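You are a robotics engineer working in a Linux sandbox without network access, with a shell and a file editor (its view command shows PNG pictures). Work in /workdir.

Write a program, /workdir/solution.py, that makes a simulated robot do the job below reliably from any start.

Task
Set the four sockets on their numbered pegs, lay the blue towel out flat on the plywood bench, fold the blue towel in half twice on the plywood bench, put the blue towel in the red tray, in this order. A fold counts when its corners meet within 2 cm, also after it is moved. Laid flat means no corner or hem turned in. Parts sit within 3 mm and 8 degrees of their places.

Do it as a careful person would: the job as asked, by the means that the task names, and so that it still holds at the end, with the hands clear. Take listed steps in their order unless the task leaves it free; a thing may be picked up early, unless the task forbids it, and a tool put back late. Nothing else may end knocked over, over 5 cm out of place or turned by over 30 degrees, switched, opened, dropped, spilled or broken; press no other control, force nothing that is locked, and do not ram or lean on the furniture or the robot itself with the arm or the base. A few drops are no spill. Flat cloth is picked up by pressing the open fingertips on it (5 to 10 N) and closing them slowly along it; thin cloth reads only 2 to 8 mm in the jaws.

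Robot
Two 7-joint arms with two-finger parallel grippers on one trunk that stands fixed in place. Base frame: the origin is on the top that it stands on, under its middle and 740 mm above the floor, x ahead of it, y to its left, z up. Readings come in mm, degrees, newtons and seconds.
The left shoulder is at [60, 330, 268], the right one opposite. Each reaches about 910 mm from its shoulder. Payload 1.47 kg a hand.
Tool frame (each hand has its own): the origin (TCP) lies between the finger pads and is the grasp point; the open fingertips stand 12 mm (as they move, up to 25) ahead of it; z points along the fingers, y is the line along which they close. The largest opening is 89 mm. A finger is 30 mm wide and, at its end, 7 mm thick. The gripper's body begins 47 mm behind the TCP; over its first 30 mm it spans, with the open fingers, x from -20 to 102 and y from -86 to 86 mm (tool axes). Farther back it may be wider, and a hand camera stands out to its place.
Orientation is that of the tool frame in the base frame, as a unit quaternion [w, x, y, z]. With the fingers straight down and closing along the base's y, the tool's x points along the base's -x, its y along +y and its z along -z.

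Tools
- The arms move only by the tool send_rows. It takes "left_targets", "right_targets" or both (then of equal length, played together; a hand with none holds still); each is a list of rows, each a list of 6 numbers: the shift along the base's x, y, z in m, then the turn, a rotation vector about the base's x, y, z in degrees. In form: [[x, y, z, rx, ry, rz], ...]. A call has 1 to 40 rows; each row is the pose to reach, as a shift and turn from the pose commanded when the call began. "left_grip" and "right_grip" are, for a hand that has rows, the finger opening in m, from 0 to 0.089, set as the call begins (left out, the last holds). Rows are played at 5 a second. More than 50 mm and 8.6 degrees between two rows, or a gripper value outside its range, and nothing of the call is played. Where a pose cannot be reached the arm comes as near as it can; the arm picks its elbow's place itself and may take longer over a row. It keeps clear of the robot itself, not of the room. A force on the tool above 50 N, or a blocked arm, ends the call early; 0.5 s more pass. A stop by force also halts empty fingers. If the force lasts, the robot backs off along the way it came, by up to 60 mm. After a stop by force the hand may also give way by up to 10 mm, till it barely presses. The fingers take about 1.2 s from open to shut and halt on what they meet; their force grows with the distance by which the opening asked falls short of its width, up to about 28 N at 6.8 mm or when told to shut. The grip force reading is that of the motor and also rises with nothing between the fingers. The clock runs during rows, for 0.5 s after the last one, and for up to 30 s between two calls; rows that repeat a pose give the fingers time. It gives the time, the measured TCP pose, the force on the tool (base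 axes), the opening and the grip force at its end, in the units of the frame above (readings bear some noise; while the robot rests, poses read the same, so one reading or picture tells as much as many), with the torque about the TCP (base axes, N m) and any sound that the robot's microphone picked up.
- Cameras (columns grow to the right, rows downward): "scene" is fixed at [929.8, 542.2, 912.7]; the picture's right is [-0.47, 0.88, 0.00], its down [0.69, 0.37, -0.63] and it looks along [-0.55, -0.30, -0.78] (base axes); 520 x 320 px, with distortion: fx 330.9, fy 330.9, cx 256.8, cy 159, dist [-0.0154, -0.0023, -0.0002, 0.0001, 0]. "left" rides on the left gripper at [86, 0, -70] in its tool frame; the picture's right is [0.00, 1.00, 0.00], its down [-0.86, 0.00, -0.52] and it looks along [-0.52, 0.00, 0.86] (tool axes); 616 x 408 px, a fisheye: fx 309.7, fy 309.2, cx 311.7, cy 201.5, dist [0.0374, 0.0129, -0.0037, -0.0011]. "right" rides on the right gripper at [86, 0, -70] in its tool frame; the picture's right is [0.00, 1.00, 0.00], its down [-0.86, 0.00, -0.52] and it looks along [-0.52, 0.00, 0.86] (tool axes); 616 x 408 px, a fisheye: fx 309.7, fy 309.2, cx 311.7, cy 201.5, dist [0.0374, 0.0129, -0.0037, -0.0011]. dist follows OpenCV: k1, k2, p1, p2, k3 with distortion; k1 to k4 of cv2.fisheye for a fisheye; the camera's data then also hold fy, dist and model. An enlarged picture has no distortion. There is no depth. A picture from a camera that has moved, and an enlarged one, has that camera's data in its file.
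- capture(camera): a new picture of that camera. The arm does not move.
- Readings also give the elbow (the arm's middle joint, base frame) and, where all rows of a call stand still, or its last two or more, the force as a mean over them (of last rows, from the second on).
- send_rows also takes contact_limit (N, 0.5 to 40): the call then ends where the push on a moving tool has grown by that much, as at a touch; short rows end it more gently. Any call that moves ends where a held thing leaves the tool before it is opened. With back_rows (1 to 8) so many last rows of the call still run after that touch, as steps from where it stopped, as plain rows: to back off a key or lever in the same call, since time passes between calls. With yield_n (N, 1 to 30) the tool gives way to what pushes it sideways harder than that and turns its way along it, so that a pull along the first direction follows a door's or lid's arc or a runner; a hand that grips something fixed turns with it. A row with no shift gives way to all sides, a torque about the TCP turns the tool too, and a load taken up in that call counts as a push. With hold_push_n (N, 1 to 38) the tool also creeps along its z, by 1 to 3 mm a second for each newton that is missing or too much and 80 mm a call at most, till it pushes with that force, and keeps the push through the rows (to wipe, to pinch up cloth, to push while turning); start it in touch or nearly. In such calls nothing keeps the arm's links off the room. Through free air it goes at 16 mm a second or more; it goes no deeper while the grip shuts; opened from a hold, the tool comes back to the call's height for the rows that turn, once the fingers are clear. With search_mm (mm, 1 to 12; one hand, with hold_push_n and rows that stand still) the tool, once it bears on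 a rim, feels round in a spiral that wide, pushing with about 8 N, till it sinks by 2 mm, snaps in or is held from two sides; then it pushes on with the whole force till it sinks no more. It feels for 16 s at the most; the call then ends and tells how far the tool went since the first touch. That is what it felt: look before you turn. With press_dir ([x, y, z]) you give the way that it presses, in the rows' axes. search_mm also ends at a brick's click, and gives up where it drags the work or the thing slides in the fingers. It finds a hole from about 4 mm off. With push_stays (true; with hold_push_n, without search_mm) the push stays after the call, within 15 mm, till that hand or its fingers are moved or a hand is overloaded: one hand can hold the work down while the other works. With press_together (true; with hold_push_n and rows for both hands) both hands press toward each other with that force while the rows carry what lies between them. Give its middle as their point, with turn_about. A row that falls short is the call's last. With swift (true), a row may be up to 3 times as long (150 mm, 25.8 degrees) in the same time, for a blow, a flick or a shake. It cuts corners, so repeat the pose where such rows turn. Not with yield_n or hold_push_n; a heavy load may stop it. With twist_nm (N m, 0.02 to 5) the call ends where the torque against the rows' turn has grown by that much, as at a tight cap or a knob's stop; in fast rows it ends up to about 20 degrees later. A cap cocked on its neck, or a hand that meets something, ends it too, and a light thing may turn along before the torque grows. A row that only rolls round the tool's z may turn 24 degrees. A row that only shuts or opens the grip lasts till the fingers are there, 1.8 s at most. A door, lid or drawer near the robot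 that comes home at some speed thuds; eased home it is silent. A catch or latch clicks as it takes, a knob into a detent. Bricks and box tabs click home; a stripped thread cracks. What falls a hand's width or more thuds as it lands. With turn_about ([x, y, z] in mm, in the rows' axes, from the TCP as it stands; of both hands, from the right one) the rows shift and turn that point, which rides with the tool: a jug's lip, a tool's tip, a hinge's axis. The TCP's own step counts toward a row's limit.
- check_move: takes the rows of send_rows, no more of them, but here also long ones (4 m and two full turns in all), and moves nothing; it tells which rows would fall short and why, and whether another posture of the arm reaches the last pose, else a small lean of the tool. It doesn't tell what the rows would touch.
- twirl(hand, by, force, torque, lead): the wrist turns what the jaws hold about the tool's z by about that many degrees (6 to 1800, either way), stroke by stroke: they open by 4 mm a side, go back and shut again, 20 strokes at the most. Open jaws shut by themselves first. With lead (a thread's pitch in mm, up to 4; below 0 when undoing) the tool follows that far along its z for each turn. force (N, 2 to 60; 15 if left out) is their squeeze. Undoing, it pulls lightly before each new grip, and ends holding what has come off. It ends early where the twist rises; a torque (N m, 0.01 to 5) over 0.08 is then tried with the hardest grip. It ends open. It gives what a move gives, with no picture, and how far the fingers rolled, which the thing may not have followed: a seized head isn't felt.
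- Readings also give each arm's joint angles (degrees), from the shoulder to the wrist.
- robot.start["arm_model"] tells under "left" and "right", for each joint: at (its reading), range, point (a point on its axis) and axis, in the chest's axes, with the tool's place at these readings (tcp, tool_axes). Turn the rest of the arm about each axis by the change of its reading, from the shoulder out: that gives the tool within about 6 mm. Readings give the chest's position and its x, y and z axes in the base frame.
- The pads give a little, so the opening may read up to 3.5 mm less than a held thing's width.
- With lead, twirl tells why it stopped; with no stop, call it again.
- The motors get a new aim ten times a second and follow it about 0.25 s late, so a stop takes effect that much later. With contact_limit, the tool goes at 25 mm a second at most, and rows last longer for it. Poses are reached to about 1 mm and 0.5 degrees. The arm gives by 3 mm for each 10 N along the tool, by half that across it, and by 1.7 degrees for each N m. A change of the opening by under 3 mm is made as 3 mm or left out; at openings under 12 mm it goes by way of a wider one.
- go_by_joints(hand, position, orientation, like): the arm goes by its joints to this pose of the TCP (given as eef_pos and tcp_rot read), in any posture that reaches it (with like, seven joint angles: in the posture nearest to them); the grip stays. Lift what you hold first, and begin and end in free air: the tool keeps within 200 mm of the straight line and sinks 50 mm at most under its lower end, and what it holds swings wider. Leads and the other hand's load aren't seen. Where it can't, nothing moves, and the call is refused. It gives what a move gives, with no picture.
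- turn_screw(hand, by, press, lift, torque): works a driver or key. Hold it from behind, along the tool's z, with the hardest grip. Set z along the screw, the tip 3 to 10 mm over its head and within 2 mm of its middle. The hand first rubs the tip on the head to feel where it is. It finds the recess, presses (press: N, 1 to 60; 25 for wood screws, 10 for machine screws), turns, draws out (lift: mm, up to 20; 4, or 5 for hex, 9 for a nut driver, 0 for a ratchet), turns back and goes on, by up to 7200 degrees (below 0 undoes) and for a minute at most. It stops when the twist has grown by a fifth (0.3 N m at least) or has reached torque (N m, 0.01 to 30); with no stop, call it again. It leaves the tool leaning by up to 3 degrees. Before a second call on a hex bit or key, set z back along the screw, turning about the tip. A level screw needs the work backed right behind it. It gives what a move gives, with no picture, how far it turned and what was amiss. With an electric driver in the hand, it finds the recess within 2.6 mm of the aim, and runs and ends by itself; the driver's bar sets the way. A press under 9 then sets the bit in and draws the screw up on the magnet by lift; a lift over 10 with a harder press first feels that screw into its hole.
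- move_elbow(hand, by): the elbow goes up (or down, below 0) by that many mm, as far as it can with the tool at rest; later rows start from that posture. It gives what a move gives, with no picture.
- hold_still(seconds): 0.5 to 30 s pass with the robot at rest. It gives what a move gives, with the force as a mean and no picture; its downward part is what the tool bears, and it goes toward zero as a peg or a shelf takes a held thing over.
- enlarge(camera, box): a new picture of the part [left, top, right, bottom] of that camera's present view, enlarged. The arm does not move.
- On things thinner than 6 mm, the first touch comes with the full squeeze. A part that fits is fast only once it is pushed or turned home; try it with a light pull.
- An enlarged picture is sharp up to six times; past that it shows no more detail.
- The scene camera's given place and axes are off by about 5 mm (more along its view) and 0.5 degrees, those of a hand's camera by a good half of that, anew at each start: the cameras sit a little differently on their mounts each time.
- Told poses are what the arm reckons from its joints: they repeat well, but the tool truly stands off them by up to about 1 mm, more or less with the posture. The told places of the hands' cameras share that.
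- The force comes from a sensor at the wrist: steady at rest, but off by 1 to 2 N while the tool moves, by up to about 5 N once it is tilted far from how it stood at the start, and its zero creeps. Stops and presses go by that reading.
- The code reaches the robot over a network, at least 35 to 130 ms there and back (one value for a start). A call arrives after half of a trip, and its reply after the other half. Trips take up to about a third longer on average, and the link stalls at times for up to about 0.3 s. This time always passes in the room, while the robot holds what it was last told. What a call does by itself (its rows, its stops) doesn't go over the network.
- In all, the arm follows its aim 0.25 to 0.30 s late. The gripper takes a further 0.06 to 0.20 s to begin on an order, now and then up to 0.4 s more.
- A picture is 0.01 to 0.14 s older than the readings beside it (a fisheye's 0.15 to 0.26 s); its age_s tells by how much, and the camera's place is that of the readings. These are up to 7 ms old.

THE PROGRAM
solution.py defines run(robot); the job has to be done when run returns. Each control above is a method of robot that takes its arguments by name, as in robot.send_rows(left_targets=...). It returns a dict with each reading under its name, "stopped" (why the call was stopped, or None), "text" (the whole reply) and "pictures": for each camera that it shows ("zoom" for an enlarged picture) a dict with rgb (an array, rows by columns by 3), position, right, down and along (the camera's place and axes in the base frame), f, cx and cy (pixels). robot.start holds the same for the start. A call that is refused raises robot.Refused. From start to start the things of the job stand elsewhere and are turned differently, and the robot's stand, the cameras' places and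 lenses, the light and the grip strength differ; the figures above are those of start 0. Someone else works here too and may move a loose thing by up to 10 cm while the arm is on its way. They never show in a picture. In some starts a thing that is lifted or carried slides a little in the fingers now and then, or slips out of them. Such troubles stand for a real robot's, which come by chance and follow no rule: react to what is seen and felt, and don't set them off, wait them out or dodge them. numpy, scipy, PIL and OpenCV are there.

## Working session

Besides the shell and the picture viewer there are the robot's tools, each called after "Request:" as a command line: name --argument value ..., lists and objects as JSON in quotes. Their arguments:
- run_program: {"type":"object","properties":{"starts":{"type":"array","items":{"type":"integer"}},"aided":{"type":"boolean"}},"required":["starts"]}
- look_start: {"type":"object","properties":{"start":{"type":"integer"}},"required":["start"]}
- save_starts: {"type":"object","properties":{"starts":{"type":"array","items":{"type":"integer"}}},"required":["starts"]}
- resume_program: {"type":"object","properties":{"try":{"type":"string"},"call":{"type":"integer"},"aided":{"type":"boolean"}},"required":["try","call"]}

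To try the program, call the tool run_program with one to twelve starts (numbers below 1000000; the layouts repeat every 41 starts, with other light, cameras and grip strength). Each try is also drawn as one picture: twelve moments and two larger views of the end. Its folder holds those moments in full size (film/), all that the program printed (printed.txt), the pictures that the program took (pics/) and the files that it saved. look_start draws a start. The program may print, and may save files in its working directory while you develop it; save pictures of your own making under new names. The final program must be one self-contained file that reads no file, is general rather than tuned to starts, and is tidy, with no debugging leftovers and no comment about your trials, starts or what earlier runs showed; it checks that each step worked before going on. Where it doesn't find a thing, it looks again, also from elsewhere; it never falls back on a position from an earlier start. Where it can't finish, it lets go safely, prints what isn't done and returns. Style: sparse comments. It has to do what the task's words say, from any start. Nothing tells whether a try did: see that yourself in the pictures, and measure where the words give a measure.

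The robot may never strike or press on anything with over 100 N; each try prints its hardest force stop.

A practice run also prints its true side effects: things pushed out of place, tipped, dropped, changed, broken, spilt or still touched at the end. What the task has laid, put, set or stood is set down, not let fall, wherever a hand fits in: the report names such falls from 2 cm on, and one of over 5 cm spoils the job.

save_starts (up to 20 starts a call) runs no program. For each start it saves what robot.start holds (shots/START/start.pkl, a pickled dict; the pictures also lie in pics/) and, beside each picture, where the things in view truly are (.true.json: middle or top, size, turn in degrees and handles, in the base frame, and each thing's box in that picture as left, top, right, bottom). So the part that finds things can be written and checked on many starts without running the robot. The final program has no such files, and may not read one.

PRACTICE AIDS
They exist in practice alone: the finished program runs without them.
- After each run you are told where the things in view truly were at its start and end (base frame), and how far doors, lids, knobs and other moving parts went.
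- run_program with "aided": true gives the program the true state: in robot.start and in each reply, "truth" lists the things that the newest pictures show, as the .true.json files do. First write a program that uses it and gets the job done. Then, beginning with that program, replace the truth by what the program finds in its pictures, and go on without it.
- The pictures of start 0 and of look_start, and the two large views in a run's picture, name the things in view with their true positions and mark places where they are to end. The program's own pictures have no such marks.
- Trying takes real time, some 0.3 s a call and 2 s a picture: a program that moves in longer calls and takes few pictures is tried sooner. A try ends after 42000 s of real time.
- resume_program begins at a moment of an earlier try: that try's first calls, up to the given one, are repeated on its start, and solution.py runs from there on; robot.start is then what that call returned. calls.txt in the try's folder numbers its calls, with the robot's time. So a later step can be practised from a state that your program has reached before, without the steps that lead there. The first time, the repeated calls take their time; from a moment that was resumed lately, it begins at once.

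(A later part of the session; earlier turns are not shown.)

```bash
cd /workdir; cat src/folder.py | head -c 29000
```

```text
PATIENCE = 2100  # Seconds after which the towel is not gathered anew.


class TowelFolder:
    def __init__(self, worker):
        self.worker, self.arms, self.eyes, self.bench = worker, worker.arms, worker.eyes, worker.bench
        self.hands = ClothHands(worker)
        self.fold_places, self.loose, self.led = [], None, np.zeros(2)
        self.tries = self.spreads = self.smoothings = self.lifts = self.refolds = self.stretched = 0
        self.stroked = []

    def do_all(self):
        self.begin()
        hand, mishaps = None, 0
        for _ in range(60):
            try:
                if hand:
                    self.gather(hand)
                if self.advance(self.look()):
                    return
                hand, mishaps = None, 0
            except Trouble as trouble:
                print(f"Setback at {self.arms.now['t']:.0f} s: {trouble}.")
                hand, mishaps = self.hands.keep_one(), mishaps + 1
                if not hand or not self.hands.holding[hand].corner or mishaps % 3 == 0:
                    hand = self.hands.let_go()
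                if mishaps > 8 or self.late() or self.lifts and not self.fold_places:
                    break
        self.hands.let_go()
        raise Trouble("the towel is not " + ("in the tray" if self.loose is not None else "folded" if self.lifts else "laid flat"))

    def late(self):
        return self.arms.now["t"] > PATIENCE

    def advance(self, sheet):
        """Checks how the towel lies and takes the next step; a spoilt fold is undone. Tells whether all is done."""
        if self.loose is not None and self.well_folded(sheet):
            if self.tray.gap(sheet.line).max() < 0:
                return True
            self.stow(sheet)
            return False
        self.refolds += self.loose is not None
        self.loose, tips = None, sheet.ends()
        # Once lifted, the towel gives again along the diagonal by which it hung; so the other one is made the longer.
        shear = dist(tips[0].xy, tips[2].xy) - dist(tips[1].xy, tips[3].xy) + 14 * self.stretched
        if self.lifts > 1 or sheet.faults().max() > min(0.96 + 0.02 * self.tries, 1.25) + 0.3 * bool(self.smoothings):
            self.tries += 1
            self.open_out(sheet)
        elif abs(shear) > 10 + 2 * self.smoothings ** 2:
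            self.smooth(sheet, shear)
        else:
            self.lifts += 1
            self.fold(sheet)
        return False

    def open_out(self, sheet):
        """A ridge at a corner is stroked flat. What is turned under would be creased by that, and has to hang out."""
        hands, tips, faults = self.hands, sheet.ends(), sheet.faults()
        worst = tips[faults.argmax()]
        was_held = (worst.xy - sheet.middle) @ self.led > 0
        # By the nearer hem the towel is drawn in over the bench's edge, which irons it.
        hems = sorted((tips[:2], tips[2:]), key=lambda ends: (was_held and worst in ends, ends[0].xy[0] + ends[1].xy[0]))
        holds = self.hem_holds(sheet, *hems[0]) or self.hem_holds(sheet, *hems[1])
        stubborn = self.spreads and not was_held and worst.flaw > 9.5 and sheet.area > 0.87 * LONG * SHORT
        if (not stubborn and self.lifts < 2 and faults.max() < 3 and all(dist(worst.xy, xy) > 80 for xy in self.stroked)
                and (was_held or sheet.streak(worst.xy) > 0.045 or self.spreads > 2)):
            self.flatten(sheet, worst)
        elif not stubborn and holds and self.spreads < 3:
            self.spread(sheet, holds)
        else:
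            self.gather(*hands.take(self.first_holds(sheet)))

    def flatten(self, sheet, tip):
        self.stroked.append(tip.xy)
        self.hands.stroke(self.hands.singles(HANDS, Spot.on_corner(sheet, tip, 41, STROKE, 24)), 8)

    def smooth(self, sheet, shear):
        """Strokes two opposite corners apart, or else one of them."""
        hands = self.hands
        self.smoothings += 1
        spots = [Spot.on_corner(sheet, tip, 46, PINCH, 30) for tip in sheet.ends()[int(shear > 0)::2]]
        singles = [option for spot in spots for option in hands.singles(HANDS, spot, 100)]
        hands.stroke(cheapest(hands.pairs(*spots), 9) + singles, min(14, (abs(shear) - 8) / 3.6))

    def hem_holds(self, sheet, a, b):
        if max(a.flaw, b.flaw) < 20 and -34 < dist(a.xy, b.xy) - LONG < 10 and sheet.area > 0.6 * LONG * SHORT:
            return self.hands.pairs(Spot.on_corner(sheet, a), Spot.on_corner(sheet, b))
        return []

    def well_folded(self, sheet):
        misfit = sheet.misfit(LONG / 2, SHORT / 2)
        if self.bench.lookup(self.bench.top, sheet.line).mean() < 0.85:
            return misfit < 26  # It droops over the bench's edge.
        corner = max(sheet.box, key=self.loose.dot)
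        return misfit < 11 and sheet.streak(corner) < 0.07 and sheet.shadow(corner) < 0.097 + 0.01 * self.refolds ** 2

    def begin(self):
        bench, pictures = self.bench, self.worker.survey(VIEWS)
        bench.draw(pictures)
        if not bench.tray.any():
            raise Trouble("the tray was not found")
        self.tray = Tray(pictures, bench.grid.xy(np.argwhere(bench.tray).mean(0)[::-1]))
        self.hands.map_room(self.tray)
        cells = np.argwhere(bench.cloth)[:, ::-1]
        self.near = bench.grid.xy(cells.mean(0)) if len(cells) else self.hands.centre
        self.axis = toward(90)
        self.plan_folds()

    def overhead(self, xy, z):
        arms, free, options = self.arms, [hand for hand in HANDS if hand not in self.hands.holding], []
        for hand, yaw, pitch in itertools.product(free, range(-180, 180, 15), (16, 30, 44)):
            back = 63 + (pitch - 16) * (z + 70) / 55
            p = pitched(xy - back * toward(yaw), z, arms.easy_yaw(hand, xy, yaw), pitch)
            cost = arms.strain(hand, p) + 6 * (toward(yaw) @ self.axis) ** 2 + dist(arms.aim[hand][:2], xy) / 400
            options.append((cost + (pitch - 16) / 3, hand, p))
        for afresh in (False, True):
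            for _, hand, p in cheapest(options, 10):
                if other(hand) in free:
                    self.worker.park(other(hand))
                if afresh or arms.astray(hand):
                    self.worker.park(hand)
                way = [arms.here(hand, z=max(arms.aim[hand][2], TRAVEL)), p]
                if arms.possible({hand: way}):
                    arms.move(hand, *way, grip=OPEN)
                    return self.eyes.look(hand)
        raise Trouble("there is no view of the towel")

    def look(self):
        pictures, xy = [], self.near
        for _ in range(4):
            pictures.append(self.overhead(xy, 400 if self.loose is None else 270))
            sheet = Sheet(self.bench, pictures, self.near)
            self.near, self.axis = sheet.middle, sheet.axis
            if not len(sheet.hidden):
                break
            xy = (sheet.middle + sheet.hidden[len(sheet.hidden) // 2]) / 2
        return sheet

    def lay(self, shape, drag, sides, onward, **ending):
        place = self.hands.lay(self.hands.lay_places(shape, drag, sides, onward, **ending))
        self.near, self.axis = place.end - np.mean([t for _, t in shape]) * place.n, toward(place.angle)
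        for hand in HANDS:
            self.arms.lift_elbow(hand)
        return place.n

    def first_holds(self, sheet):
        """Well inside the outline, since a pinch at a tucked edge would crease it for good."""
        hands, middle = self.hands, sheet.line.mean(0)
        radius = np.clip(250 * (sheet.area / LONG / SHORT - 0.3), 0, 130)
        places = [(max(0, 45 - sheet.depth(xy)) / 2 + abs(dist(xy, middle) - radius) / 10
                   + min(hands.awkward(hand, xy) for hand in HANDS) / 4 + min(36, hands.cramped(xy, 60)), xy)
                  for xy in Grid(middle, 160, 16).points()[..., :2].reshape(-1, 2) if sheet.depth(xy) > 12]
        for (cost, xy), turn in itertools.product(cheapest(places, 12), (0, 45, -45, 90)):
            yield from hands.singles(HANDS, Spot.anywhere(xy, heading(sheet.axis) + turn), cost + abs(turn) / 90)

    def hold_diagonal(self, hand):
        """From one hold to two opposite corners. Names the hand that caught the second, which is never wound up."""
        hands, opening = self.hands, OPEN
        for _ in range(4):
            hands.catch(hand, opening)
            length = hands.level(hand)
            if hands.holding[hand].corner:
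                if length > 465:
                    self.arms.follow(hands.abreast([(hands.spot, 90, length + 3, 316)], hands.turns()))
                    return other(hand)
                opening = 44  # The towel hangs doubled; narrow jaws take one corner of a pair.
            hands.release([hand])
            hand = other(hand)
        hands.let_go()
        raise Trouble("no two corners were found")

    def gather(self, hand):
        """Lays the towel down doubled along a diagonal, and opens it by the long hem of the upper half."""
        hands, shunned = self.hands, toward(0)
        self.loose, self.spreads = None, 0

        def onward(place):
            """Drawn toward the robot, the wanted half more often ends on top. A way that failed is less liked."""
            return hands.awkward(other(hand), place(-110 * self.worker.side(hand), 110)) + (place(0, 0) - place(0, 3)) @ shunned

        for flaw in (10, 14, 18, 18, 22, 22):
            if self.late():
                break
            hand = self.hold_diagonal(hand)
            half = hands.line()[2] / 2 + 25
            n = self.lay([(half, -15), (120, 220), (-120, 220), (-half, -15)], 50, (1, -1), onward)
            hem = self.take_peak(other(hand), n, flaw)
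            if hem:
                self.stretched = -np.sign(across(hem.along) @ hem.inside)
                return self.lay_open(hem.inside, 440)
            shunned = shunned + 1.5 * n + toward(0)
        raise Trouble("no corner lies open")

    def take_peak(self, hand, n, flaw):
        """This hand lets go and takes the far end of the other's long hem, if that lies open."""
        hands, middle = self.hands, self.hands.line()[0]
        kept = tips_of(self.arms.aim[other(hand)])[:2]
        hands.release([hand])
        guess = middle + 110 * unit(middle - kept) - 150 * n
        picture = self.overhead(guess + 30 * n, 260)
        sheet = Sheet(self.bench, [picture], guess, half=300, step=1.0)
        hems = [hem for hem in sheet.hems(flaw, 48) if 320 < dist(hem.tip.xy, kept) < 470
                and (middle - hem.tip.xy) @ n > 70 and hem.tip.inward @ n > 0.4]
        hem = max(hems, key=lambda hem: hem.along @ unit(kept - middle), default=None)
        if hem is None or sheet.covered(hem, picture):
            return None
        hands.take(hands.singles([hand], Spot.on_corner(sheet, hem.tip)))
        return hem

    def spread(self, sheet, holds):
        """Lays the towel out anew from the two ends of a long hem."""
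        hands = self.hands
        self.spreads += 1
        hands.take(holds)
        self.lay_open(sheet.middle - hands.line()[0], max(hands.line()[2] + 9, LONG - 52))

    def lay_open(self, inside, longest):
        """The held hem leads, so that it is not turned over."""
        hands = self.hands
        side = -np.sign(across(toward(hands.line()[1])) @ inside)
        hands.hoist(310, longest)

        def onward(place):
            return hands.awkward_pair(place(0, -40), place(0, 230)) + hands.awkward_pair(place(190, 215), place(-190, 215)) / 4

        self.led = self.lay([(225, -60), (225, 262), (-225, 262), (-225, -60)], 70, [side], onward, last=26, beyond=35)
        self.stroked, self.smoothings, self.lifts = [], 0, 0
        hands.unpinch(self.led)

    def overhangs(self, ends, inward, step):
        """Cost and landing for the places along this side of the bench where both folds can be made."""
        arms, hands, edges = self.arms, self.hands, np.linspace(*ends, int(dist(*ends) / step))
        for edge, skew, keeper in itertools.product(edges, (20, -20, 25, -25, 33, -33, 45, -45), HANDS):
            place, hand = Overhang(edge, inward, skew, keeper), other(keeper)
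            if abs(place.angle - 90) > 115 or arms.radius(hand, place.near) > 720:
                continue
            hems = np.linspace(place.near, place.far, 7)
            cost = hands.hemmed_in(np.linspace(hems - 90 * place.n, hems + LONG / 2 * place.n, 7), 45).max()
            if cost < 18:
                cost += abs(skew) / 10 + (max(0, abs(place.angle - 90) - 60) / 20) ** 2
                for h, xy in zip((keeper, keeper, hand), place.holds + place.holds[1:]):
                    cost += hands.toil(h, hands.aloft(h, xy, 8, arms.easy_yaw(h, xy, place.angle, 180)))
                middle, angle, span, z = place.stations(SHORT - 2 * INSET)[0]
                if cost < math.inf and max(arms.radius(h, middle + self.worker.side(h) * span / 2 * toward(angle)) for h in HANDS) < 880:
                    yield cost + min((more + hands.worst(hand, [bite.way[1], over[2], over[-1]])
                                      for more, bite, over in place.taking(arms)), default=math.inf), place

    def find_edge(self, edge, inward):
        """A close view of the bench's edge corrects this point on it."""
        picture = self.overhead(edge + 70 * inward, 300)
        line = at(edge, 0) + np.outer(np.arange(-120, 121, 4), at(across(inward), 0))
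        points = line + np.arange(-30, 31)[:, None, None] * at(inward, 0)
        wood = picture.sample(points, woody(picture).astype(np.float32)).mean(1)
        return edge + (ndimage.gaussian_filter1d(wood, 2, order=1).argmax() - 30) * inward

    def sides(self):
        """The ends of each side of the bench, and its inward direction."""
        corners = self.bench.corners
        return [(ends, unit(corners.mean(0) - ends.mean(0))) for ends in np.stack([corners, np.roll(corners, -1, 0)], 1)]

    def plan_folds(self):
        for step in (30, 8):
            for _, place in cheapest((option for side in self.sides() for option in self.overhangs(*side, step)), 1):
                ends = self.find_edge(place.edge, place.inward) + np.outer((-60, 60), across(place.inward))
                self.fold_places = cheapest(self.overhangs(ends, place.inward, 8), 50)
            if self.fold_places:
                return

    def twist(self, place, turns):
        """The cost to the last joints of folding there, if the hands are turned so against the line between them."""
        keeper, yaws = place.keeper, {hand: place.angle + turns[hand] for hand in HANDS}
        return sum((abs(yaw - self.arms.azimuth(hand, xy)) / 100) ** 6 for hand, yaw, xy in (
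            (keeper, yaws[keeper], place.holds[0]), (keeper, yaws[keeper] - 180 * place.sense, place.holds[1]),
            (other(keeper), yaws[other(keeper)], place.holds[1])))

    def fold(self, sheet):
        """Lifts the towel by the line across its middle, lays the two halves down together and folds that across."""
        @functools.cache
        def onward(*turns):
            return min((cost + self.twist(place, dict(zip(HANDS, turns))) for cost, place in self.fold_places), default=math.inf)

        if not self.fold_places:
            raise Trouble("no edge of the bench is within reach to fold at")
        hands, options = self.hands, []
        for sides in itertools.permutations(sheet.corners().reshape(2, 2, 2)):
            left, right = Spot.mid_hem(sheet, *sides), Spot.mid_hem(sheet, *sides[::-1])
            options += [(cost + onward(*(round(p[3] - 90 - wrap(right.inward - 90)) for p, _ in grips.values())), grips)
                        for cost, grips in hands.pairings(left, right)]
        hands.take(options)
        hands.hoist(LONG / 2 + 23, SHORT - 2 * INSET + 10)
        place = hands.lay((cost + self.twist(place, hands.turns()), place) for cost, place in self.fold_places)
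        place.holds = [tips_of(self.arms.aim[hand])[:2] for hand in (place.keeper, other(place.keeper))]
        self.near, self.axis = (place.end + place.far) / 2, place.out
        hands.release([other(place.keeper)], -40 * place.out)
        self.find_pairs(place)
        hands.turn_over(place)
        self.axis, self.loose = place.n, unit(place.far - place.end)

    def find_pairs(self, place):
        """Where the doubled towel's corners really are; the jutting ones droop."""
        picture = self.overhead(place.near - 80 * place.out + 30 * place.n, 260)
        near, far = (max(Sheet(self.bench, [picture], self.near, z, 330, 1.0).line, key=lambda xy: xy @ (way - place.n))
                     for z, way in ((-20, place.out), (2, -place.out)))
        near = near + np.clip((place.near - near) @ place.inward, -35, 35) * place.inward
        if dist(near, place.near) > 25 or dist(far, place.far) > 25:
            raise Trouble("the first fold does not lie true")
        place.near, place.far = (place.near + near) / 2, (place.far + far) / 2

    def find_tray(self):
        tray = Tray([self.overhead(self.tray.middle, 380)], self.tray.middle)
        if tray.sure and max(dist(tray.middle, self.tray.middle), 2 * abs(wrap(tray.yaw - self.tray.yaw, 180))) > 10:
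            self.tray = tray
            self.hands.map_room(tray)

    def bites(self, packet, edge, inward):
        """Cost, hand and bite for each way to take the corners of a packet that juts out here."""
        arms, hands = self.arms, self.hands
        run = min(packet.axes, key=lambda way: abs(way @ inward))
        for hand, slant, lean, camera in itertools.product(HANDS, (13, 20, 35), (62, 50), (90, -90)):
            cost = hands.awkward(hand, self.tray.middle)
            if cost < 20 and arms.radius(hand, edge) < 720:
                fingers = toward(slant) @ [run, inward]
                bite = Bite(packet.corner + (42 - slant / 3) * run + (JUT - 19) * inward, edge, inward, 80,
                            arms.easy_yaw(hand, edge, heading(fingers) + camera), lean * fingers)
                if bite.short < 9:
                    yield cost + hands.worst(hand, bite.way[1:3]) + (62 - lean) / 4 + max(0, bite.short) / 2, hand, bite

    def brinks(self, packet):
        """Cost, place on the bench's edge, middle and turn for the ways to slide the packet out over it."""
        place = self.fold_places[0][1]
        for way, along in itertools.product(packet.axes, range(-600, 601, 25)):
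            edge, turn = place.edge + along * across(place.inward), wrap(heading(place.inward) - heading(way))
            middle = edge - JUT * place.inward + turned(packet.middle - packet.corner, turn)
            stages = [packet.moved(packet.middle + s * (middle - packet.middle), s * turn) for s in np.linspace(0.1, 1, 10)]
            cost = self.hands.hemmed_in(np.array([stage.cover() for stage in stages]), 40).max() + self.hands.cramped(middle, 30)
            if cost < 10:
                cost += min((more for more, *_ in self.bites(stages[-1], edge, place.inward)), default=math.inf)
                yield cost + abs(turn) / 40 + dist(middle, packet.middle) / 300, edge, middle, turn

    def stow(self, sheet):
        """Slides the packet till it juts out over the bench's edge; from there it is carried by all its four corners."""
        hands, inward = self.hands, self.fold_places[0][1].inward
        frame = sheet.frame(LONG / 2, SHORT / 2)
        k = np.argmax(frame @ self.loose)
        packet = Packet(frame.mean(0), unit(frame[3 - k] - frame[k]), unit(frame[k ^ 1] - frame[k]))
        near = sheet.line[np.linalg.norm(sheet.line - packet.corner, axis=1) < 45]
        packet = packet.moved(packet.middle + ((near - packet.corner) @ packet.axes.T).min(0) @ packet.axes, 0)
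        self.find_tray()
        for _, edge, middle, turn in cheapest(self.brinks(packet), 1):
            brink = self.find_edge(edge, inward)
            goal = packet.moved(middle + brink - edge, turn)
            spot = Spot(packet.middle, heading(packet.axes[1]), 0, lambda seen: packet.middle + sheet.slide(seen, *frame), PUSH)
            hands.slide(spot, goal.middle, turn)
            self.expect(goal)
            return self.carry(goal, brink, inward)
        raise Trouble("there is no room to take the towel up")

    def expect(self, packet):
        self.near, self.axis, self.loose = packet.middle, packet.axes[1], -packet.way(DIAGONAL)

    def carry(self, packet, edge, inward):
        arms, hands, options = self.arms, self.hands, []
        for cost, hand, bite in cheapest(self.bites(packet, edge, inward), 8):
            ways = cheapest(hands.carryings(hand, packet, bite, self.tray))
            options += [(cost + more / 3, hand, bite, up, ways) for more, _, up, _ in ways[:1]]
        for (_, hand, bite, up, ways), afresh in itertools.product(cheapest(options), (False, True)):
            self.worker.park(other(hand))
            if afresh or arms.astray(hand):
                self.worker.park(hand)
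            if arms.possible({hand: bite.way + up}):
                hands.bite(hand, bite, 4)
                arms.move(hand, *up, speed=150)
                return self.put_in(hand, ways)
        raise Trouble("the corners are out of reach")

    def put_in(self, hand, ways):
        arms, hands = self.arms, self.hands
        for _, goal, _, down in ways:
            arms.lift_elbow(hand)
            over = hands.way_round(hand, down[0])
            if arms.possible({hand: over + down}) and not arms.attempt({hand: over}, speed=150) and arms.possible({hand: down}):
                hands.check_hold()
                self.expect(goal)
                arms.move(hand, *down, speed=110)
                return hands.slip_out(hand)
        raise Trouble("the tray is out of reach")
```

Request:
look_start --start 330

```text
t: 0.0
left_eef_pos: [457.2, -71.6, 260.1]
left_tcp_rot: [0.0, 0.0, 1.0, 0.0]
left_wrist_force: [0.0, 0.0, 0.0]
left_moment: [0.0, 0.0, 0.0]
left_grip_width: 88.8
left_grip_force: 0.0
left_joint angles: [33.5, 18.0, 14.1, 89.1, -4.5, 73.4, -131.7]
left_elbow: [169.0, 241.9, 530.9]
right_eef_pos: [462.5, -479.3, 257.7]
right_tcp_rot: [0.001, 0.0, 1.0, 0.0]
right_wrist_force: [0.0, 0.0, 0.0]
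right_moment: [0.0, 0.0, 0.0]
right_grip_width: 88.8
right_grip_force: 0.0
right_joint angles: [-64.6, -12.0, 41.1, 121.5, 8.5, 67.7, 152.7]
right_elbow: [81.9, -295.0, 563.2]
chest position: [0.0, 0.1, 268.1]
chest axes: [[1.0, -0.0002, 0.0], [0.0002, 1.0, 0.0], [0.0, 0.0, 1.0]]
pictures: runs/140_start330/pics/000_scene.png, runs/140_start330/pics/000_right.png, runs/140_start330/pics/000_left.png
```

```bash
cd /workdir; ls runs | tail -20; cat src/main.py; nproc; free -g; uptime
```

```text
138_start328
138_start329
138_start330
138_start331
138_start332
138_start333
138_start335
139_start336
139_start337
139_start338
139_start339
139_start340
139_start341
139_start342
139_start343
139_start344
139_start345
139_start346
139_start347
140_start330
def run(robot):
    worker = Worker(robot)
    steps = [("setting the sockets on their pegs", SocketSetter(worker).set_all),
             ("laying out, folding and stowing the towel", TowelFolder(worker).do_all)]
    try:
        while steps:
            steps[0][1]()
            del steps[0]
    except Trouble as trouble:
        print(f"Not done: {'; '.join(name for name, _ in steps)} ({trouble}).")
    for hand in HANDS:
        with contextlib.suppress(Trouble):
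            worker.park(hand)
2
               total        used        free      shared  buff/cache   available
Mem:               3           0           3           0           0           3
Swap:              0           0           0
 19:48:41 up 1 day, 14:17,  0 users,  load average: 0.01, 0.10, 0.07
```

```bash
cd /workdir; cat src/cloth.py; ls -t tmp | head -30; cat cn.py | head -60
```

```text
LONG, SHORT = 450.0, 292.0
TRAY = np.array([310.0, 240.0])


class Tip:
    """A corner of an outline, from the stretch of outline round it."""

    def __init__(self, line, index):
        self.xy = line[index]
        self.ways = [line.take(index + sense * np.arange(240), 0, mode="wrap") for sense in (1, -1)]
        arms = [way[4:31] for way in self.ways]
        self.sides = [unit(arm[-8:].mean(0) - arm[:8].mean(0)) for arm in arms]
        self.inward = unit(self.sides[0] + self.sides[1])
        self.angle = (heading(self.sides[1]) - heading(self.sides[0])) % 360
        self.flaw = abs(self.angle - 90) / 4 + max(
            np.abs((arm - self.xy) @ across(side)).max() for arm, side in zip(arms, self.sides))


class Hem:
    """One side of a square corner, as far as it is seen to run straight."""

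    def __init__(self, tip, side):
        self.tip, self.way = tip, tip.ways[side]
        k = 25
        while k < 228 and unit(self.way[k + 10] - self.way[k]) @ unit(self.way[k] - tip.xy) > 0.87:
            k += 1
        self.along, self.free = unit(self.way[k] - tip.xy), dist(self.way[k + 3], tip.xy)
        self.inside = across(self.along) * (1 - 2 * side)

    def place(self, along, inside):
        return self.tip.xy + along * self.along + inside * self.inside

    def shadow(self, picture):
        """How plainly a dark line runs on where the hem leaves the outline, as it does over a lower layer."""
        along, inside = np.meshgrid(self.free + np.arange(6, 90, 1.5), np.arange(-13, 14), indexing="ij")
        points = np.dstack([self.place(along[..., None], inside[..., None]), np.full(along.shape, 3)])
        light = ndimage.gaussian_filter(np.log(picture.sample(points, picture.light.sum(2)) + 1), (3, 1.3))
        cloth = ndimage.minimum_filter(picture.sample(points, clothy(picture).astype(np.uint8)), 5)
        dip = np.clip((light[:, :-14] + light[:, 14:]) / 2 - light[:, 7:-7], -0.06, 0.06)
        return (dip * cloth[:, :-14] * cloth[:, 14:]).mean(0).max()


class Sheet:
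    """The towel's outline as seen from above, counter-clockwise in steps of 2 mm."""

    def __init__(self, bench, pictures, near, z=2.0, half=480, step=2.0):
        grid = Grid(near, half, step)
        points = grid.points(z)
        blue, best = np.zeros(grid.shape, np.float32), np.zeros(grid.shape)
        for picture in pictures:
            cloth = clothy(picture)
            clear = (cloth | woody(picture) | dyed(picture, 0)).astype(np.uint8)
            clear = cv2.morphologyEx(clear, cv2.MORPH_CLOSE, np.ones((7, 7)))
            clear[:235 if picture.model == "fisheye" else None] = 1
            weight = (picture.sample(points, clear.astype(np.float32)) > 0.99) / np.linalg.norm(points - picture.pos, axis=2)
            blue = np.where(weight > best, picture.sample(points, cloth.astype(np.float32)), blue)
            best = np.maximum(best, weight)
        mask = (blue > 0.5) & ~bench.lookup(bench.wall, points)
        mask = cv2.morphologyEx(mask.astype(np.uint8), cv2.MORPH_CLOSE, np.ones((3, 3)))
        contours = cv2.findContours(mask, cv2.RETR_EXTERNAL, cv2.CHAIN_APPROX_NONE)[0]
        contours = [c for c in contours if cv2.contourArea(c) * step ** 2 > 1200 and bench.lookup(bench.top, grid.xy(c)).any()]
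        if not contours:
            raise Trouble("the towel is not in sight")
        contour = max(contours, key=cv2.contourArea)[::-1, 0]
        self.picture, self.grid, self.unseen = pictures[-1], grid, ndimage.binary_dilation(best == 0, np.ones((5, 5)), border_value=1)
        self.hidden = grid.xy(contour[self.unseen[contour[:, 1], contour[:, 0]]])
        line = ndimage.gaussian_filter1d(grid.xy(contour), 1.0, axis=0, mode="wrap")
        line = np.r_[line, line[:1]]
        run = np.r_[0, np.cumsum(np.linalg.norm(np.diff(line, axis=0), axis=1))]
        self.line = np.column_stack([np.interp(np.arange(0, run[-1], 2), run, v) for v in line.T])
        self.polygon = self.line.astype(np.float32)
        self.area = cv2.contourArea(self.polygon)
        box = cv2.boxPoints(cv2.minAreaRect(self.polygon)).astype(float)
        self.box = box if dist(box[0], box[1]) > dist(box[1], box[2]) else np.roll(box, 1, 0)
        self.middle, self.axis = box.mean(0), unit(self.box[1] - self.box[0])

        a, b = (np.roll(self.line, k, 0) - self.line for k in (-14, 14))
        angles = (np.arctan2(b[:, 1], b[:, 0]) - np.arctan2(a[:, 1], a[:, 0])) % (2 * math.pi)
        sharp = (angles == ndimage.minimum_filter1d(angles, 21, mode="wrap")) & (angles < 2.45)
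        self.tips = [Tip(self.line, i) for i in np.flatnonzero(sharp)]

    def depth(self, xy):
        """How far inside the outline a point lies."""
        return cv2.pointPolygonTest(self.polygon, (float(xy[0]), float(xy[1])), True)

    def nearest(self, xy):
        return self.line[np.argmin(np.linalg.norm(self.line - xy, axis=1))]

    def slide(self, seen, *places):
        """By how much the outline round these places lies elsewhere in a later view."""
        near = (spatial.distance.cdist(self.line, places).min(1) < 70) & ~seen.grid.lookup(seen.unseen, self.line)
        if near.sum() < 10:
            raise Trouble("the towel does not lie as expected")
        points, tree = self.line[near], spatial.cKDTree(seen.line)
        shift = np.zeros(2)
        for _ in range(40):
            gaps, nearest = tree.query(points + shift)
            shift += np.average(seen.line[nearest] - points - shift, 0, 1 / (8 + gaps))
        if np.median(gaps) > 4 or np.linalg.norm(shift) > 30:
            raise Trouble("the towel does not lie as expected")
        return shift

    def hems(self, flaw, free):
        """Those that run from sound, plainly seen corners."""
        tips = [tip for tip in self.tips if tip.flaw < flaw and all(dist(tip.xy, xy) > 10 for xy in self.hidden)]
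        return [hem for hem in (Hem(tip, side) for tip in tips for side in (0, 1)) if hem.free > free]

    def covered(self, hem, picture):
        """Whether another hem crosses over this one."""
        return any(dist(h.place(h.free, 0), hem.place(hem.free, 0)) < 30 and h.shadow(picture) > max(0.012, hem.shadow(picture))
                   for h in self.hems(25, 25))

    def ends(self):
        """The tips that reach farthest into the corners of the outline's box; each two share a long side."""
        ways = [unit(unit(c - self.box[i - 1]) + unit(c - self.box[i - 3])) for i, c in enumerate(self.box)]
        return [Tip(self.line, np.argmax(self.line @ way)) for way in ways]

    def corners(self):
        return np.array([tip.xy for tip in self.ends()])

    def frame(self, length, width):
        """The corners of the rectangle of this size that fits best, minding stray corners little."""
        seen, weights = self.corners() @ [1, 1j], np.ones(4)
        ideal = (np.array([-1, 1, 1, -1]) * length + 1j * np.array([-1, -1, 1, 1]) * width) / 2
        for _ in range(20):
            shape = ideal - np.average(ideal, weights=weights)
            turn = (weights * seen * shape.conj()).sum()
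            fit = np.average(seen, weights=weights) + shape * turn / abs(turn)
            weights = 1 / (abs(fit - seen) + 4)
        return np.column_stack([fit.real, fit.imag])

    def misfit(self, length, width):
        """By how much the outline departs from a rectangle of this size."""
        frame = self.frame(length, width)
        local = (self.line - frame.mean(0)) @ np.array([unit(frame[1] - frame[0]), unit(frame[3] - frame[0])]).T
        rim = (abs(local) - [length / 2, width / 2]).max(1)
        return float(max(np.linalg.norm(frame - self.corners(), axis=1).max(), abs(rim).max()))

    def shading(self, xy, reach, step):
        """Points round this place and clear of the outline, and how light each is."""
        points = Grid(xy, reach, step).points(4).reshape(-1, 3)
        light = np.log1p(self.picture.sample(points[None], cv2.GaussianBlur(self.picture.light.sum(2), (0, 0), step / 1.5)))[0]
        inside = [dist(p[:2], xy) < reach and self.depth(p) > 10 for p in points]
        return points[inside], light[inside]

    def streak(self, xy):
        """How dark the darkest streak round this place is; ridges and stray hems show so."""
        points, light = self.shading(xy, 100, 3)
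        return np.percentile(points @ np.linalg.lstsq(points, light, rcond=None)[0] - light, 97) if len(points) > 9 else 1.0

    def shadow(self, corner):
        """How dark it gets just inside this corner; a top layer that falls short or curls back shows so."""
        points, light = self.shading(corner, 70, 2)
        close = light[np.linalg.norm(points[:, :2] - corner, axis=1) < 34]
        return np.median(light) - np.percentile(close, 3) if len(close) else 1.0

    def faults(self):
        """For each corner of the open towel, how far it is from lying flat: up to 1 passes."""
        corners = self.corners()
        short = [LONG - 8, SHORT - 6] * 2 - np.linalg.norm(np.roll(corners, -1, 0) - corners, axis=1)
        rim = np.abs([cv2.pointPolygonTest(np.float32(corners), xy.tolist(), True) for xy in self.line])
        owners = spatial.distance.cdist(corners, self.line).argmin(0)
        flaws, dents, streaks = np.array([(tip.flaw, rim[owners == k].max(initial=0), self.streak(tip.xy))
                                          for k, tip in enumerate(self.ends())]).T
        return np.max([np.maximum(short, np.roll(short, 1)), dents, 1.2 * flaws], 0) / 13 + (flaws + dents) / 200 + streaks


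class Sight:
    """The line of sight to a hanging corner, and the slopes of its two edges."""

    def __init__(self, picture, mask, tip):
        self.eye, self.ray = picture.pos, unit(tip - picture.pos)
        self.right = at(unit(across(self.ray)), 0)
        self.up = np.cross(self.ray, self.right)
        angles = np.radians(np.arange(-80, 81, 2))
        ring = tip + 22 * (np.outer(np.sin(angles), self.right) + np.outer(np.cos(angles), self.up))
        covered = angles[picture.sample(ring[None], mask)[0] > 0]
        self.slopes = covered[[0, -1]] if len(covered) else np.zeros(2)

    def short(self, tip):
        """Seen edge on, a corner ends too soon."""
        return (self.eye - tip) @ self.up

    def misfit(self, tip):
        short = self.short(tip)
        return [(self.eye - tip) @ self.right / (2 + max(0, short) / 3), short / (9 if short > 0 else 1.5)]


def low_points(picture, near):
    """The lowest points of the towel that hangs near this place, seen from a little below."""
    blue = cv2.GaussianBlur(picture.tint @ np.float32([-1, 1]), (0, 0), 1)
    dark = -np.log((cv2.GaussianBlur(picture.light[..., 0], (0, 0), 0.7) + 3) / 100)
    likely = (blue + 0.4 * dark > 0.65) & (blue > 0.6)
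    likely[240:, abs(np.arange(picture.w) - picture.c[0]) > 95] = False
    core = ndimage.binary_opening(likely & (blue > 0.8), np.ones((3, 3)))
    mask = ndimage.binary_dilation(core, iterations=60, mask=likely).astype(np.uint8)
    upright = Grid((0, picture.pos[2] + 135), (180, 130), 1).points()
    points = at(near, 0) + upright[..., :1] * at(across(unit(picture.pos[:2] - near)), 0) + upright[..., 1:2] * UP
    labels = ndimage.label(picture.sample(points, mask))[0]
    body = labels == 1 + np.argmax(np.bincount(labels.ravel(), minlength=2)[1:])
    if body.sum() < 500 or body[0].any():
        return []
    bottom = np.where(body.any(0), body.argmax(0), 999)
    lows, count = ndimage.label((bottom == ndimage.minimum_filter1d(bottom, 31)) & (bottom < bottom.min() + 35))
    columns = [int(np.median(np.flatnonzero(lows == k + 1))) for k in range(count)]
    return [Sight(picture, mask, points[bottom[u], u]) for u in sorted(columns, key=lambda u: bottom[u])[:3]]


class Tail:
    """The square corner that best explains some sights: its tip, a point just inside it and the heading of its plane."""

    def __init__(self, views, near):
        def fit(sights):
            def misfit(tip):
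                return np.r_[np.ravel([s.misfit(tip) for s in sights]), (tip[:2] - near[:2]) / 80]

            return optimize.least_squares(misfit, near, loss="soft_l1"), sights

        found, sights = min(map(fit, itertools.product(*views)), key=lambda f: f[0].cost + f[0].x[2] / 15)
        self.tip, self.doubt = found.x, found.cost
        tilts = range(-40, 41, 8)
        guesses = np.array(list(itertools.product(range(0, 180, 5), tilts, tilts, (29, 37, 45))))
        turns, half = Rotation.from_euler("ZXY", guesses[:, :3], degrees=True), np.radians(guesses[:, 3])
        hems = np.array([turns.apply(np.c_[side * np.sin(half), 0 * half, np.cos(half)]) for side in (1, -1)])
        cost = (((guesses[:, 1:] - [0, 0, 45]) / [15, 15, 8]) ** 2).sum(1)
        for s in sights:
            slopes = np.sort(np.arctan2(hems @ s.right, hems @ s.up), axis=0).T
            errors = slopes - (s.slopes if s.short(self.tip) < 6 else slopes.mean(1, keepdims=True))
            cost += 3 * np.log1p((errors / 0.2) ** 2).sum(1)
        best = np.argmin(cost)
        self.plane, self.hold = guesses[best, 0], self.tip + 19 * unit(hems[:, best].sum(0))


class Tray:
    """The rectangle that best parts red from plywood."""

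    def __init__(self, pictures, near):
        grid = Grid(near, 360, 3)
        red = sum(p.sample(grid.points(24), dyed(p, 0).astype(np.float32) - woody(p)) for p in pictures)
        offsets = Grid((0, 0), 225, 3).points()[..., :2]
        best = -math.inf
        for yaw in range(0, 180, 2):
            self.middle, self.yaw = np.zeros(2), yaw
            gap = self.gap(offsets)
            score = cv2.filter2D(red, -1, -np.sign(gap) * np.where(abs(gap) < 20, 1, 0.2 * (gap < 0)))
            if score.max() > best:
                best, found = score.max(), (grid.xy(np.unravel_index(score.argmax(), score.shape)[::-1]), yaw)
        self.middle, self.yaw = found
        self.sure = best > 1500

    def gap(self, xy):
        """How far outside the rim these points lie."""
        e = toward(self.yaw)
        return (abs((xy - self.middle) @ np.array([e, across(e)]).T) - TRAY / 2).max(-1)
sy.py
m.png
sm2.py
cx.py
cw.py
m_stow.png
m_fold.png
cv.py
crops.pkl
cr.py
fin.py
sl2.py
sl.py
tr.py
px.py
peeks.pkl
pq.py
dgeo.py
pw.py
pv.py
hp.py
hg3.py
hg2.py
pk.py
smoke.py
land3.py
land_after.txt
land_before.txt
seq.py
dmap.py
import sys,re
# cn.py run pattern : call numbers at log lines matching pattern
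for a in sys.argv[2:]:
    d='runs/'+a.replace('_','_start'); C=[l.split() for l in open(d+'/calls.txt')]
    out=[]
    for l in open(d+'/log.txt'):
        if re.search(sys.argv[1],l) and l.startswith('['):
            t=float(l[1:].split()[0]); out.append((l.split('] ')[1].strip()[:16], max(int(c[0]) for c in C if float(c[1])<=t+0.01), t))
    print(a,out[:6])
```

```bash
cd /workdir; ls runs/139_start336; ls runs/139_start336/pics | tail -12; cat runs/139_start336/printed.txt | tail; tail -5 runs/139_start336/calls.txt; ls runs | sed 's/_.*//' | uniq -c | tail -25
```

```text
calls.txt
film
film.png
pics
printed.txt
solution.py
312_right.json
312_right.png
335_right.json
335_right.png
340_left.json
340_left.png
345_left.json
345_left.png
350_right.json
350_right.png
379_left.json
379_left.png
330 536.3 s check_move
331 539.5 s send_rows
332 540.6 s hold_still
333 540.8 s capture
334 543.4 s send_rows
      1 116
      1 117
      1 118
     12 119
      1 120
      1 121
      1 122
     12 123
      1 124
      1 125
     12 126
      1 127
      1 128
      1 129
      1 130
      1 131
     12 132
     12 133
     12 134
     12 135
     12 136
     12 137
     12 138
     12 139
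      1 140
```

```bash
cd /workdir/tmp; for f in sy.py cr.py cx.py cw.py fin.py sm2.py; do echo "=== $f"; cat $f; done; cd ..; for d in runs/13[689]_*; do echo -n "$d "; tail -1 $d/calls.txt; done
```

```text
=== sy.py
import numpy as np
from scipy.spatial.distance import pdist
np.set_printoptions(suppress=True,precision=1,linewidth=200)
D={322:(47,(580,452),[[450,470,7],[452,467,5],[457,479,10],[450,476,7]]),
323:(62,(570,426),[[442,410,7],[442,401,7],[447,415,10],[438,404,8]]),
324:(62,(661,554),[[531,536,7],[530,532,5],[536,543,11],[530,536,9]]),
326:(68,(673,482),[[548,448,8],[549,458,9],[546,447,5],[545,450,6]]),
327:(55,(618,530),[[487,522,5],[484,529,5.1],[490,527,9],[492,529,10]]),
328:(56,(549,464),[[420,463,7],[418,458,6],[423,466,13],[415,462,9]]),
329:(27,(639,464),[[527,530,10],[545,521,5],[530,527,14],[523,528,12]]),
331:(26,(621,404),[[506,461,11],[509,463,13],[502,460,5],[503,458,7]]),
332:(43,(564,461),[[435,489,7],[440,495,11],[436,490,13],[462,497,19]]),
333:(52,(640,473),[[509,478,5],[508,482,7],[509,480,10],[515,486,11]]),
335:(60,(610,406),[[479,397,5],[477,403,8],[479,398,9],[483,406,11]]),
336:(29,(618,444),[[501,493,5],[504,503,7],[497,503,9],[506,513,10]]),
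337:(30,(658,547),[[545,593,19],[540,598,11],[534,596,5.1],[540,599,5]]),
338:(58,(552,442),[[427,441,12],[421,431,10],[423,432,7],[421,429,5]]),
339:(28,(675,523),[[562,592,5],[566,594,8],[563,590,8],[569,592,10]]),
340:(50,(662,474),[[530,483,10],[533,490,11],[537,475,5],[532,476,6]]),
341:(78,(257,548),[[345,452,5],[347,446,7],[343,455,9],[340,453,11]]),
342:(31,(642,460),[[518,513,9],[533,521,12],[518,502,6],[523,506,7]]),
343:(49,(612,479),[[480,491,5],[481,495,8],[485,491,9],[487,499,10]]),
344:(54,(618,405),[[484,407,6],[487,401,5],[500,407,11],[484,406,8]]),
345:(102,(289,492),[[215,376,5],[209,390,5],[225,393,11],[212,393,8]]),
346:(56,(615,381),[[482,373,9],[486,381,11],[489,368,5],[487,373,6]]),
347:(57,(603,460),[[474,459,13],[478,467,11],[473,454,5],[472,460,10]])}
X=[]
for k,(yaw,m,c) in D.items():
    c=np.array(c,float); t=np.radians(yaw); A=np.array([[np.cos(t),np.sin(t)],[-np.sin(t),np.cos(t)]]); A*=np.sign(A@(m-c[:,:2].mean(0)))[:,None]
    top=max(range(4),key=lambda i:c[i,2]-c[3-i,2]+0.3*(c[i^1,2]-c[3-(i^1),2])); o=[3-top,(3-top)^1,top^1,top]
    x=np.c_[(c[o,:2]-c[:,:2].mean(0))@A.T,c[o,2]]; X.append(x); print(k,'a',x[:,0],'b',x[:,1],'gap %.0f'%pdist(x).max())
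X=np.array(X); print('median a',np.median(X[...,0],0),'b',np.median(X[...,1],0))
for da in (0,-2,-4,-5,-6,-8):
    row=[]
    for db in (-2,0,2):
        Y=X.copy(); Y[:,2:,0]+=da; Y[:,2:,1]+=db; g=np.array([pdist(y).max() for y in Y]); row.append('%.1f/%d/%d'%(g.mean(),(g>17).sum(),(g>20).sum()))
    print(da,row)
=== cr.py
import sys; sys.path.insert(0,'/workdir')
from rp import *
import pickle, multiprocessing as mp
FIN={'138_322':(452,473,13),'138_323':(442,408,15),'138_324':(532,537,14),'138_326':(547,451,12),'138_327':(488,527,10),'138_328':(419,462,12),'138_329':(527,528,24),'138_331':(505,460,11),'138_332':(437,491,31),'138_333':(510,481,12),'138_335':(480,401,12)}
def one(d):
    out=[]; run=d[5:].replace('start','')
    try:
        if os.path.exists(d+'/log.txt'):
            L=open(d+'/log.txt').read().split('\n'); step=''
            for i,l in enumerate(L):
                m=re.search(r'STEP (\w+)',l)
                if m: step=m[1]
                m=re.search(r'#(\d+)\] LOOK.*misfit \[\d+, \d+, (\d+)\]',l)
                if m and int(m[2])<12 and step in('fold','stow'):
                    P=dev(glob.glob(f'{d}/{int(m[1]):03d}_*.pkl')[0]); B=Bench(); B.top=np.ones(B.grid.shape,bool); B.wall=~B.top
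                    t=re.search(r'T (\[\[.*\]\])',L[i+1])
                    if not t: continue
                    C=np.array(eval(t[1]),float); s=Sheet(B,[P],C[:,:2].mean(0),half=300)
                    out.append((run,step,spatial.distance.pdist(C).max(),C[:,:2].mean(0),s.line,P,C))
        else:
            Ps=shots(run); B=bench_of(Ps); got=[]
            for P in Ps[-7:]:
                if P.tcp[2]>200:
                    try: s=Sheet(B,[P],P.on_plane(P.c-[0,30],0)[:2])
                    except Trouble: continue
                    if s.misfit(225,146)<11 and not len(s.hidden): got.append((s,P))
            if got and got[-1][1] is Ps[-1]:
                g=FIN.get(run,(0,0,0))
                out.append((run,'stow',g[2],min(got[-1][0].corners(),key=lambda c:c[0]) if not g[0] else np.array(g[:2]),got[-1][0].line,got[-1][1],None))
                if len(got)>1: out.append((run,'fold',-g[2],min(got[0][0].corners(),key=lambda c:c[1]),got[0][0].line,got[0][1],None))
    except Exception as e: print(d,repr(e))
    res=[]
    for run,step,gap,near,line,P,C in out:
        box=cv2.boxPoints(cv2.minAreaRect(line.astype(np.float32))).astype(float); k=np.argmin(np.linalg.norm(box-near,axis=1))
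        a,b=sorted((box[k-1]-box[k],box[k-3]-box[k]),key=np.linalg.norm); a,b=unit(a),unit(b)
        u=np.arange(-15,85,0.5); pts=box[k]+u[None,:,None]*a+u[:,None,None]*b; pts=np.dstack([pts,np.full(pts.shape[:2],2.)])
        res.append(dict(run=run,step=step,gap=gap,light=P.sample(pts,P.light.sum(2)),mask=P.sample(pts,clothy(P).astype(np.float32))>0.5,C=None if C is None else np.c_[(C[:,:2]-box[k])@a,(C[:,:2]-box[k])@b,C[:,2]],line=line,tip=box[k],P=P))
    return res
if __name__=='__main__':
    ds=sorted(d for n in (126,127,128,129,130,131,132,133,134,136,137,138) for d in glob.glob(f'runs/{n}_*'))
    R=sum(mp.Pool(2).map(one,ds,1),[]); pickle.dump(R,open('tmp/crops.pkl','wb')); print(len(R))
=== cx.py
import sys; sys.path.insert(0,'/workdir')
from rp import *
R=pickle.load(open('tmp/crops.pkl','rb'))
for x in R:
    s=Sheet.__new__(Sheet); s.line=x['line']; s.polygon=s.line.astype(np.float32); s.picture=x['P']
    x['f']=dict(streak=1000*s.streak(x['tip']),shadow=1000*s.shadow(x['tip']))
print(s.streak(x['tip']+900),s.shadow(x['tip']+900))
for k in R[0]['f']:
    print(k,' '.join('%s%s:%s%.0f=%.0f'%(x['run'][4:],x['step'][0],'*' if abs(x['gap'])>20 else 'g',x['gap'],x['f'][k]) for x in sorted(R,key=lambda x:-x['f'][k])[:14]))
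=== cw.py
import sys; sys.path.insert(0,'/workdir')
from rp import *
R=pickle.load(open('tmp/crops.pkl','rb'))
def sheet(x):
    s=Sheet.__new__(Sheet); s.line=x['line']; s.polygon=s.line.astype(np.float32); s.picture=x['P']
    box=cv2.boxPoints(cv2.minAreaRect(s.polygon)).astype(float); s.box=box if dist(box[0],box[1])>dist(box[1],box[2]) else np.roll(box,1,0); return s
def shade(s,xy,rad,dep,sig=1.3):
    pts=Grid(xy,70,2).points(4).reshape(-1,3); r=np.linalg.norm(pts[:,:2]-xy,axis=1); ok=(r<70)&np.array([s.depth(p)>dep for p in pts]); pts,r=pts[ok],r[ok]
    L=np.log1p(s.picture.sample(pts[None],cv2.GaussianBlur(s.picture.light.sum(2),(0,0),sig)))[0]
    return 1000*(np.median(L)-np.percentile(L[r<rad],[3,97]))
F={}
for x in R:
    s=sheet(x); t=x['tip']; f={}
    for rad,dep in ((42,7),(30,7),(27,6),(42,10),(34,10),(42,13)):
        d,b=shade(s,t,rad,dep); f[f'dark{rad}_{dep}']=d
        if rad<31: f[f'span{rad}_{dep}']=d-b
    f['notch']=10*np.linalg.norm(s.line-t,axis=1).min()
    f['flaw']=10*min(s.ends(),key=lambda e:dist(e.xy,t)).flaw
    f['streak']=1000*s.streak(min(s.corners(),key=lambda e:dist(e,t)))
    x['f']=f
for k in R[0]['f']:
    print(k,' '.join('%s%s:%s%.0f=%.0f'%(x['run'][4:],x['step'][0],'*' if abs(x['gap'])>20 else 'g',x['gap'],x['f'][k]) for x in sorted(R,key=lambda x:-x['f'][k])[:17]))
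print([(x['run'],x['step'],round(x['gap'])) for x in R if abs(x['gap'])>20])
=== fin.py
import sys; sys.path.insert(0,'/workdir')
from rp import *
import pickle
ims=[];lab=[];keep={}
for run in sys.argv[1:]:
    Ps=shots(run); B=bench_of(Ps)
    last=[P for P in Ps[-9:] if P.axes[2][2]<-0.4]
    keep[run]=(B,Ps[-9:])
    P=Ps[-1]
    s=Sheet(B,[P],P.on_plane(P.c-[0,30],0)[:2])
    G=Grid(s.middle,150,0.75); im=bgr(P.sample(G.points(6),P.rgb))
    m=P.sample(G.points(6),clothy(P).astype(np.uint8))>0; g=im.astype(np.float32).sum(2); g/=np.median(g[m]); im//=2; im[m]=np.clip((g[m]-0.6)/0.7*255,0,255)[:,None]
    ims.append(np.ascontiguousarray(im[::-1])); lab.append(run[4:]+' m%.0f z%.0f '%(s.misfit(225,146),P.tcp[2])+' '.join('%.0f'%(1000*s.streak(c)) for c in s.corners()))
mont(ims,'tmp/m.png',4,400,lab)
=== sm2.py
from off import *
os.chdir('/workdir'); import rp
F=layout(1)
for run,idx,loose in (('138_332',-1,toward(170)),('138_329',-1,toward(150)),('138_329',-5,toward(-90)),('138_333',-1,toward(180))):
    P=rp.shots(run)[idx]; s=Sheet(F.bench,[P],P.on_plane(P.c-[0,30],0)[:2]); F.loose=loose; print(run,idx,F.well_folded(s),s.faults().round(1))
F.loose=toward(170); P=rp.shots('138_332')[-1]; s=Sheet(F.bench,[P],P.on_plane(P.c-[0,30],0)[:2]); F=layout(4); F.loose=toward(170)
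F.hands.take=lambda o: print('take',[(round(c),{h:p.round().tolist() for h,(p,_) in g.items()}) for c,g in cheapest(o,2)]) or ['left']; F.gather=lambda h: print('gather')
F.advance(s); print(F.refolds)
runs/136_start311 340 570.1 s send_rows
runs/136_start312 789 1227.4 s send_rows
runs/136_start313 423 675.7 s send_rows
runs/136_start314 858 1369.9 s send_rows
runs/136_start315 921 1568.1 s go_by_joints
runs/136_start316 863 1323.8 s send_rows
runs/136_start317 386 607.0 s send_rows
runs/136_start318 347 540.4 s send_rows
runs/136_start319 625 1035.3 s go_by_joints
runs/136_start320 331 565.6 s send_rows
runs/136_start321 325 542.5 s send_rows
runs/136_start334 422 685.5 s send_rows
runs/138_start322 524 880.2 s go_by_joints
runs/138_start323 418 682.0 s send_rows
runs/138_start324 379 637.8 s send_rows
runs/138_start326 394 644.2 s send_rows
runs/138_start327 357 539.6 s send_rows
runs/138_start328 345 582.3 s go_by_joints
runs/138_start329 668 1075.1 s send_rows
runs/138_start330 268 403.7 s send_rows
runs/138_start331 441 705.5 s send_rows
runs/138_start332 1113 1676.2 s send_rows
runs/138_start333 409 639.0 s send_rows
runs/138_start335 500 815.9 s send_rows
runs/139_start336 334 543.4 s send_rows
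runs/139_start337 1137 1873.0 s go_by_joints
runs/139_start338 418 656.6 s send_rows
runs/139_start339 361 579.0 s send_rows
runs/139_start340 477 737.6 s send_rows
runs/139_start341 340 536.7 s send_rows
runs/139_start342 1167 1925.8 s send_rows
runs/139_start343 308 495.6 s go_by_joints
runs/139_start344 444 688.6 s send_rows
runs/139_start345 608 999.0 s send_rows
runs/139_start346 384 677.0 s send_rows
runs/139_start347 1503 2458.2 s go_by_joints
```

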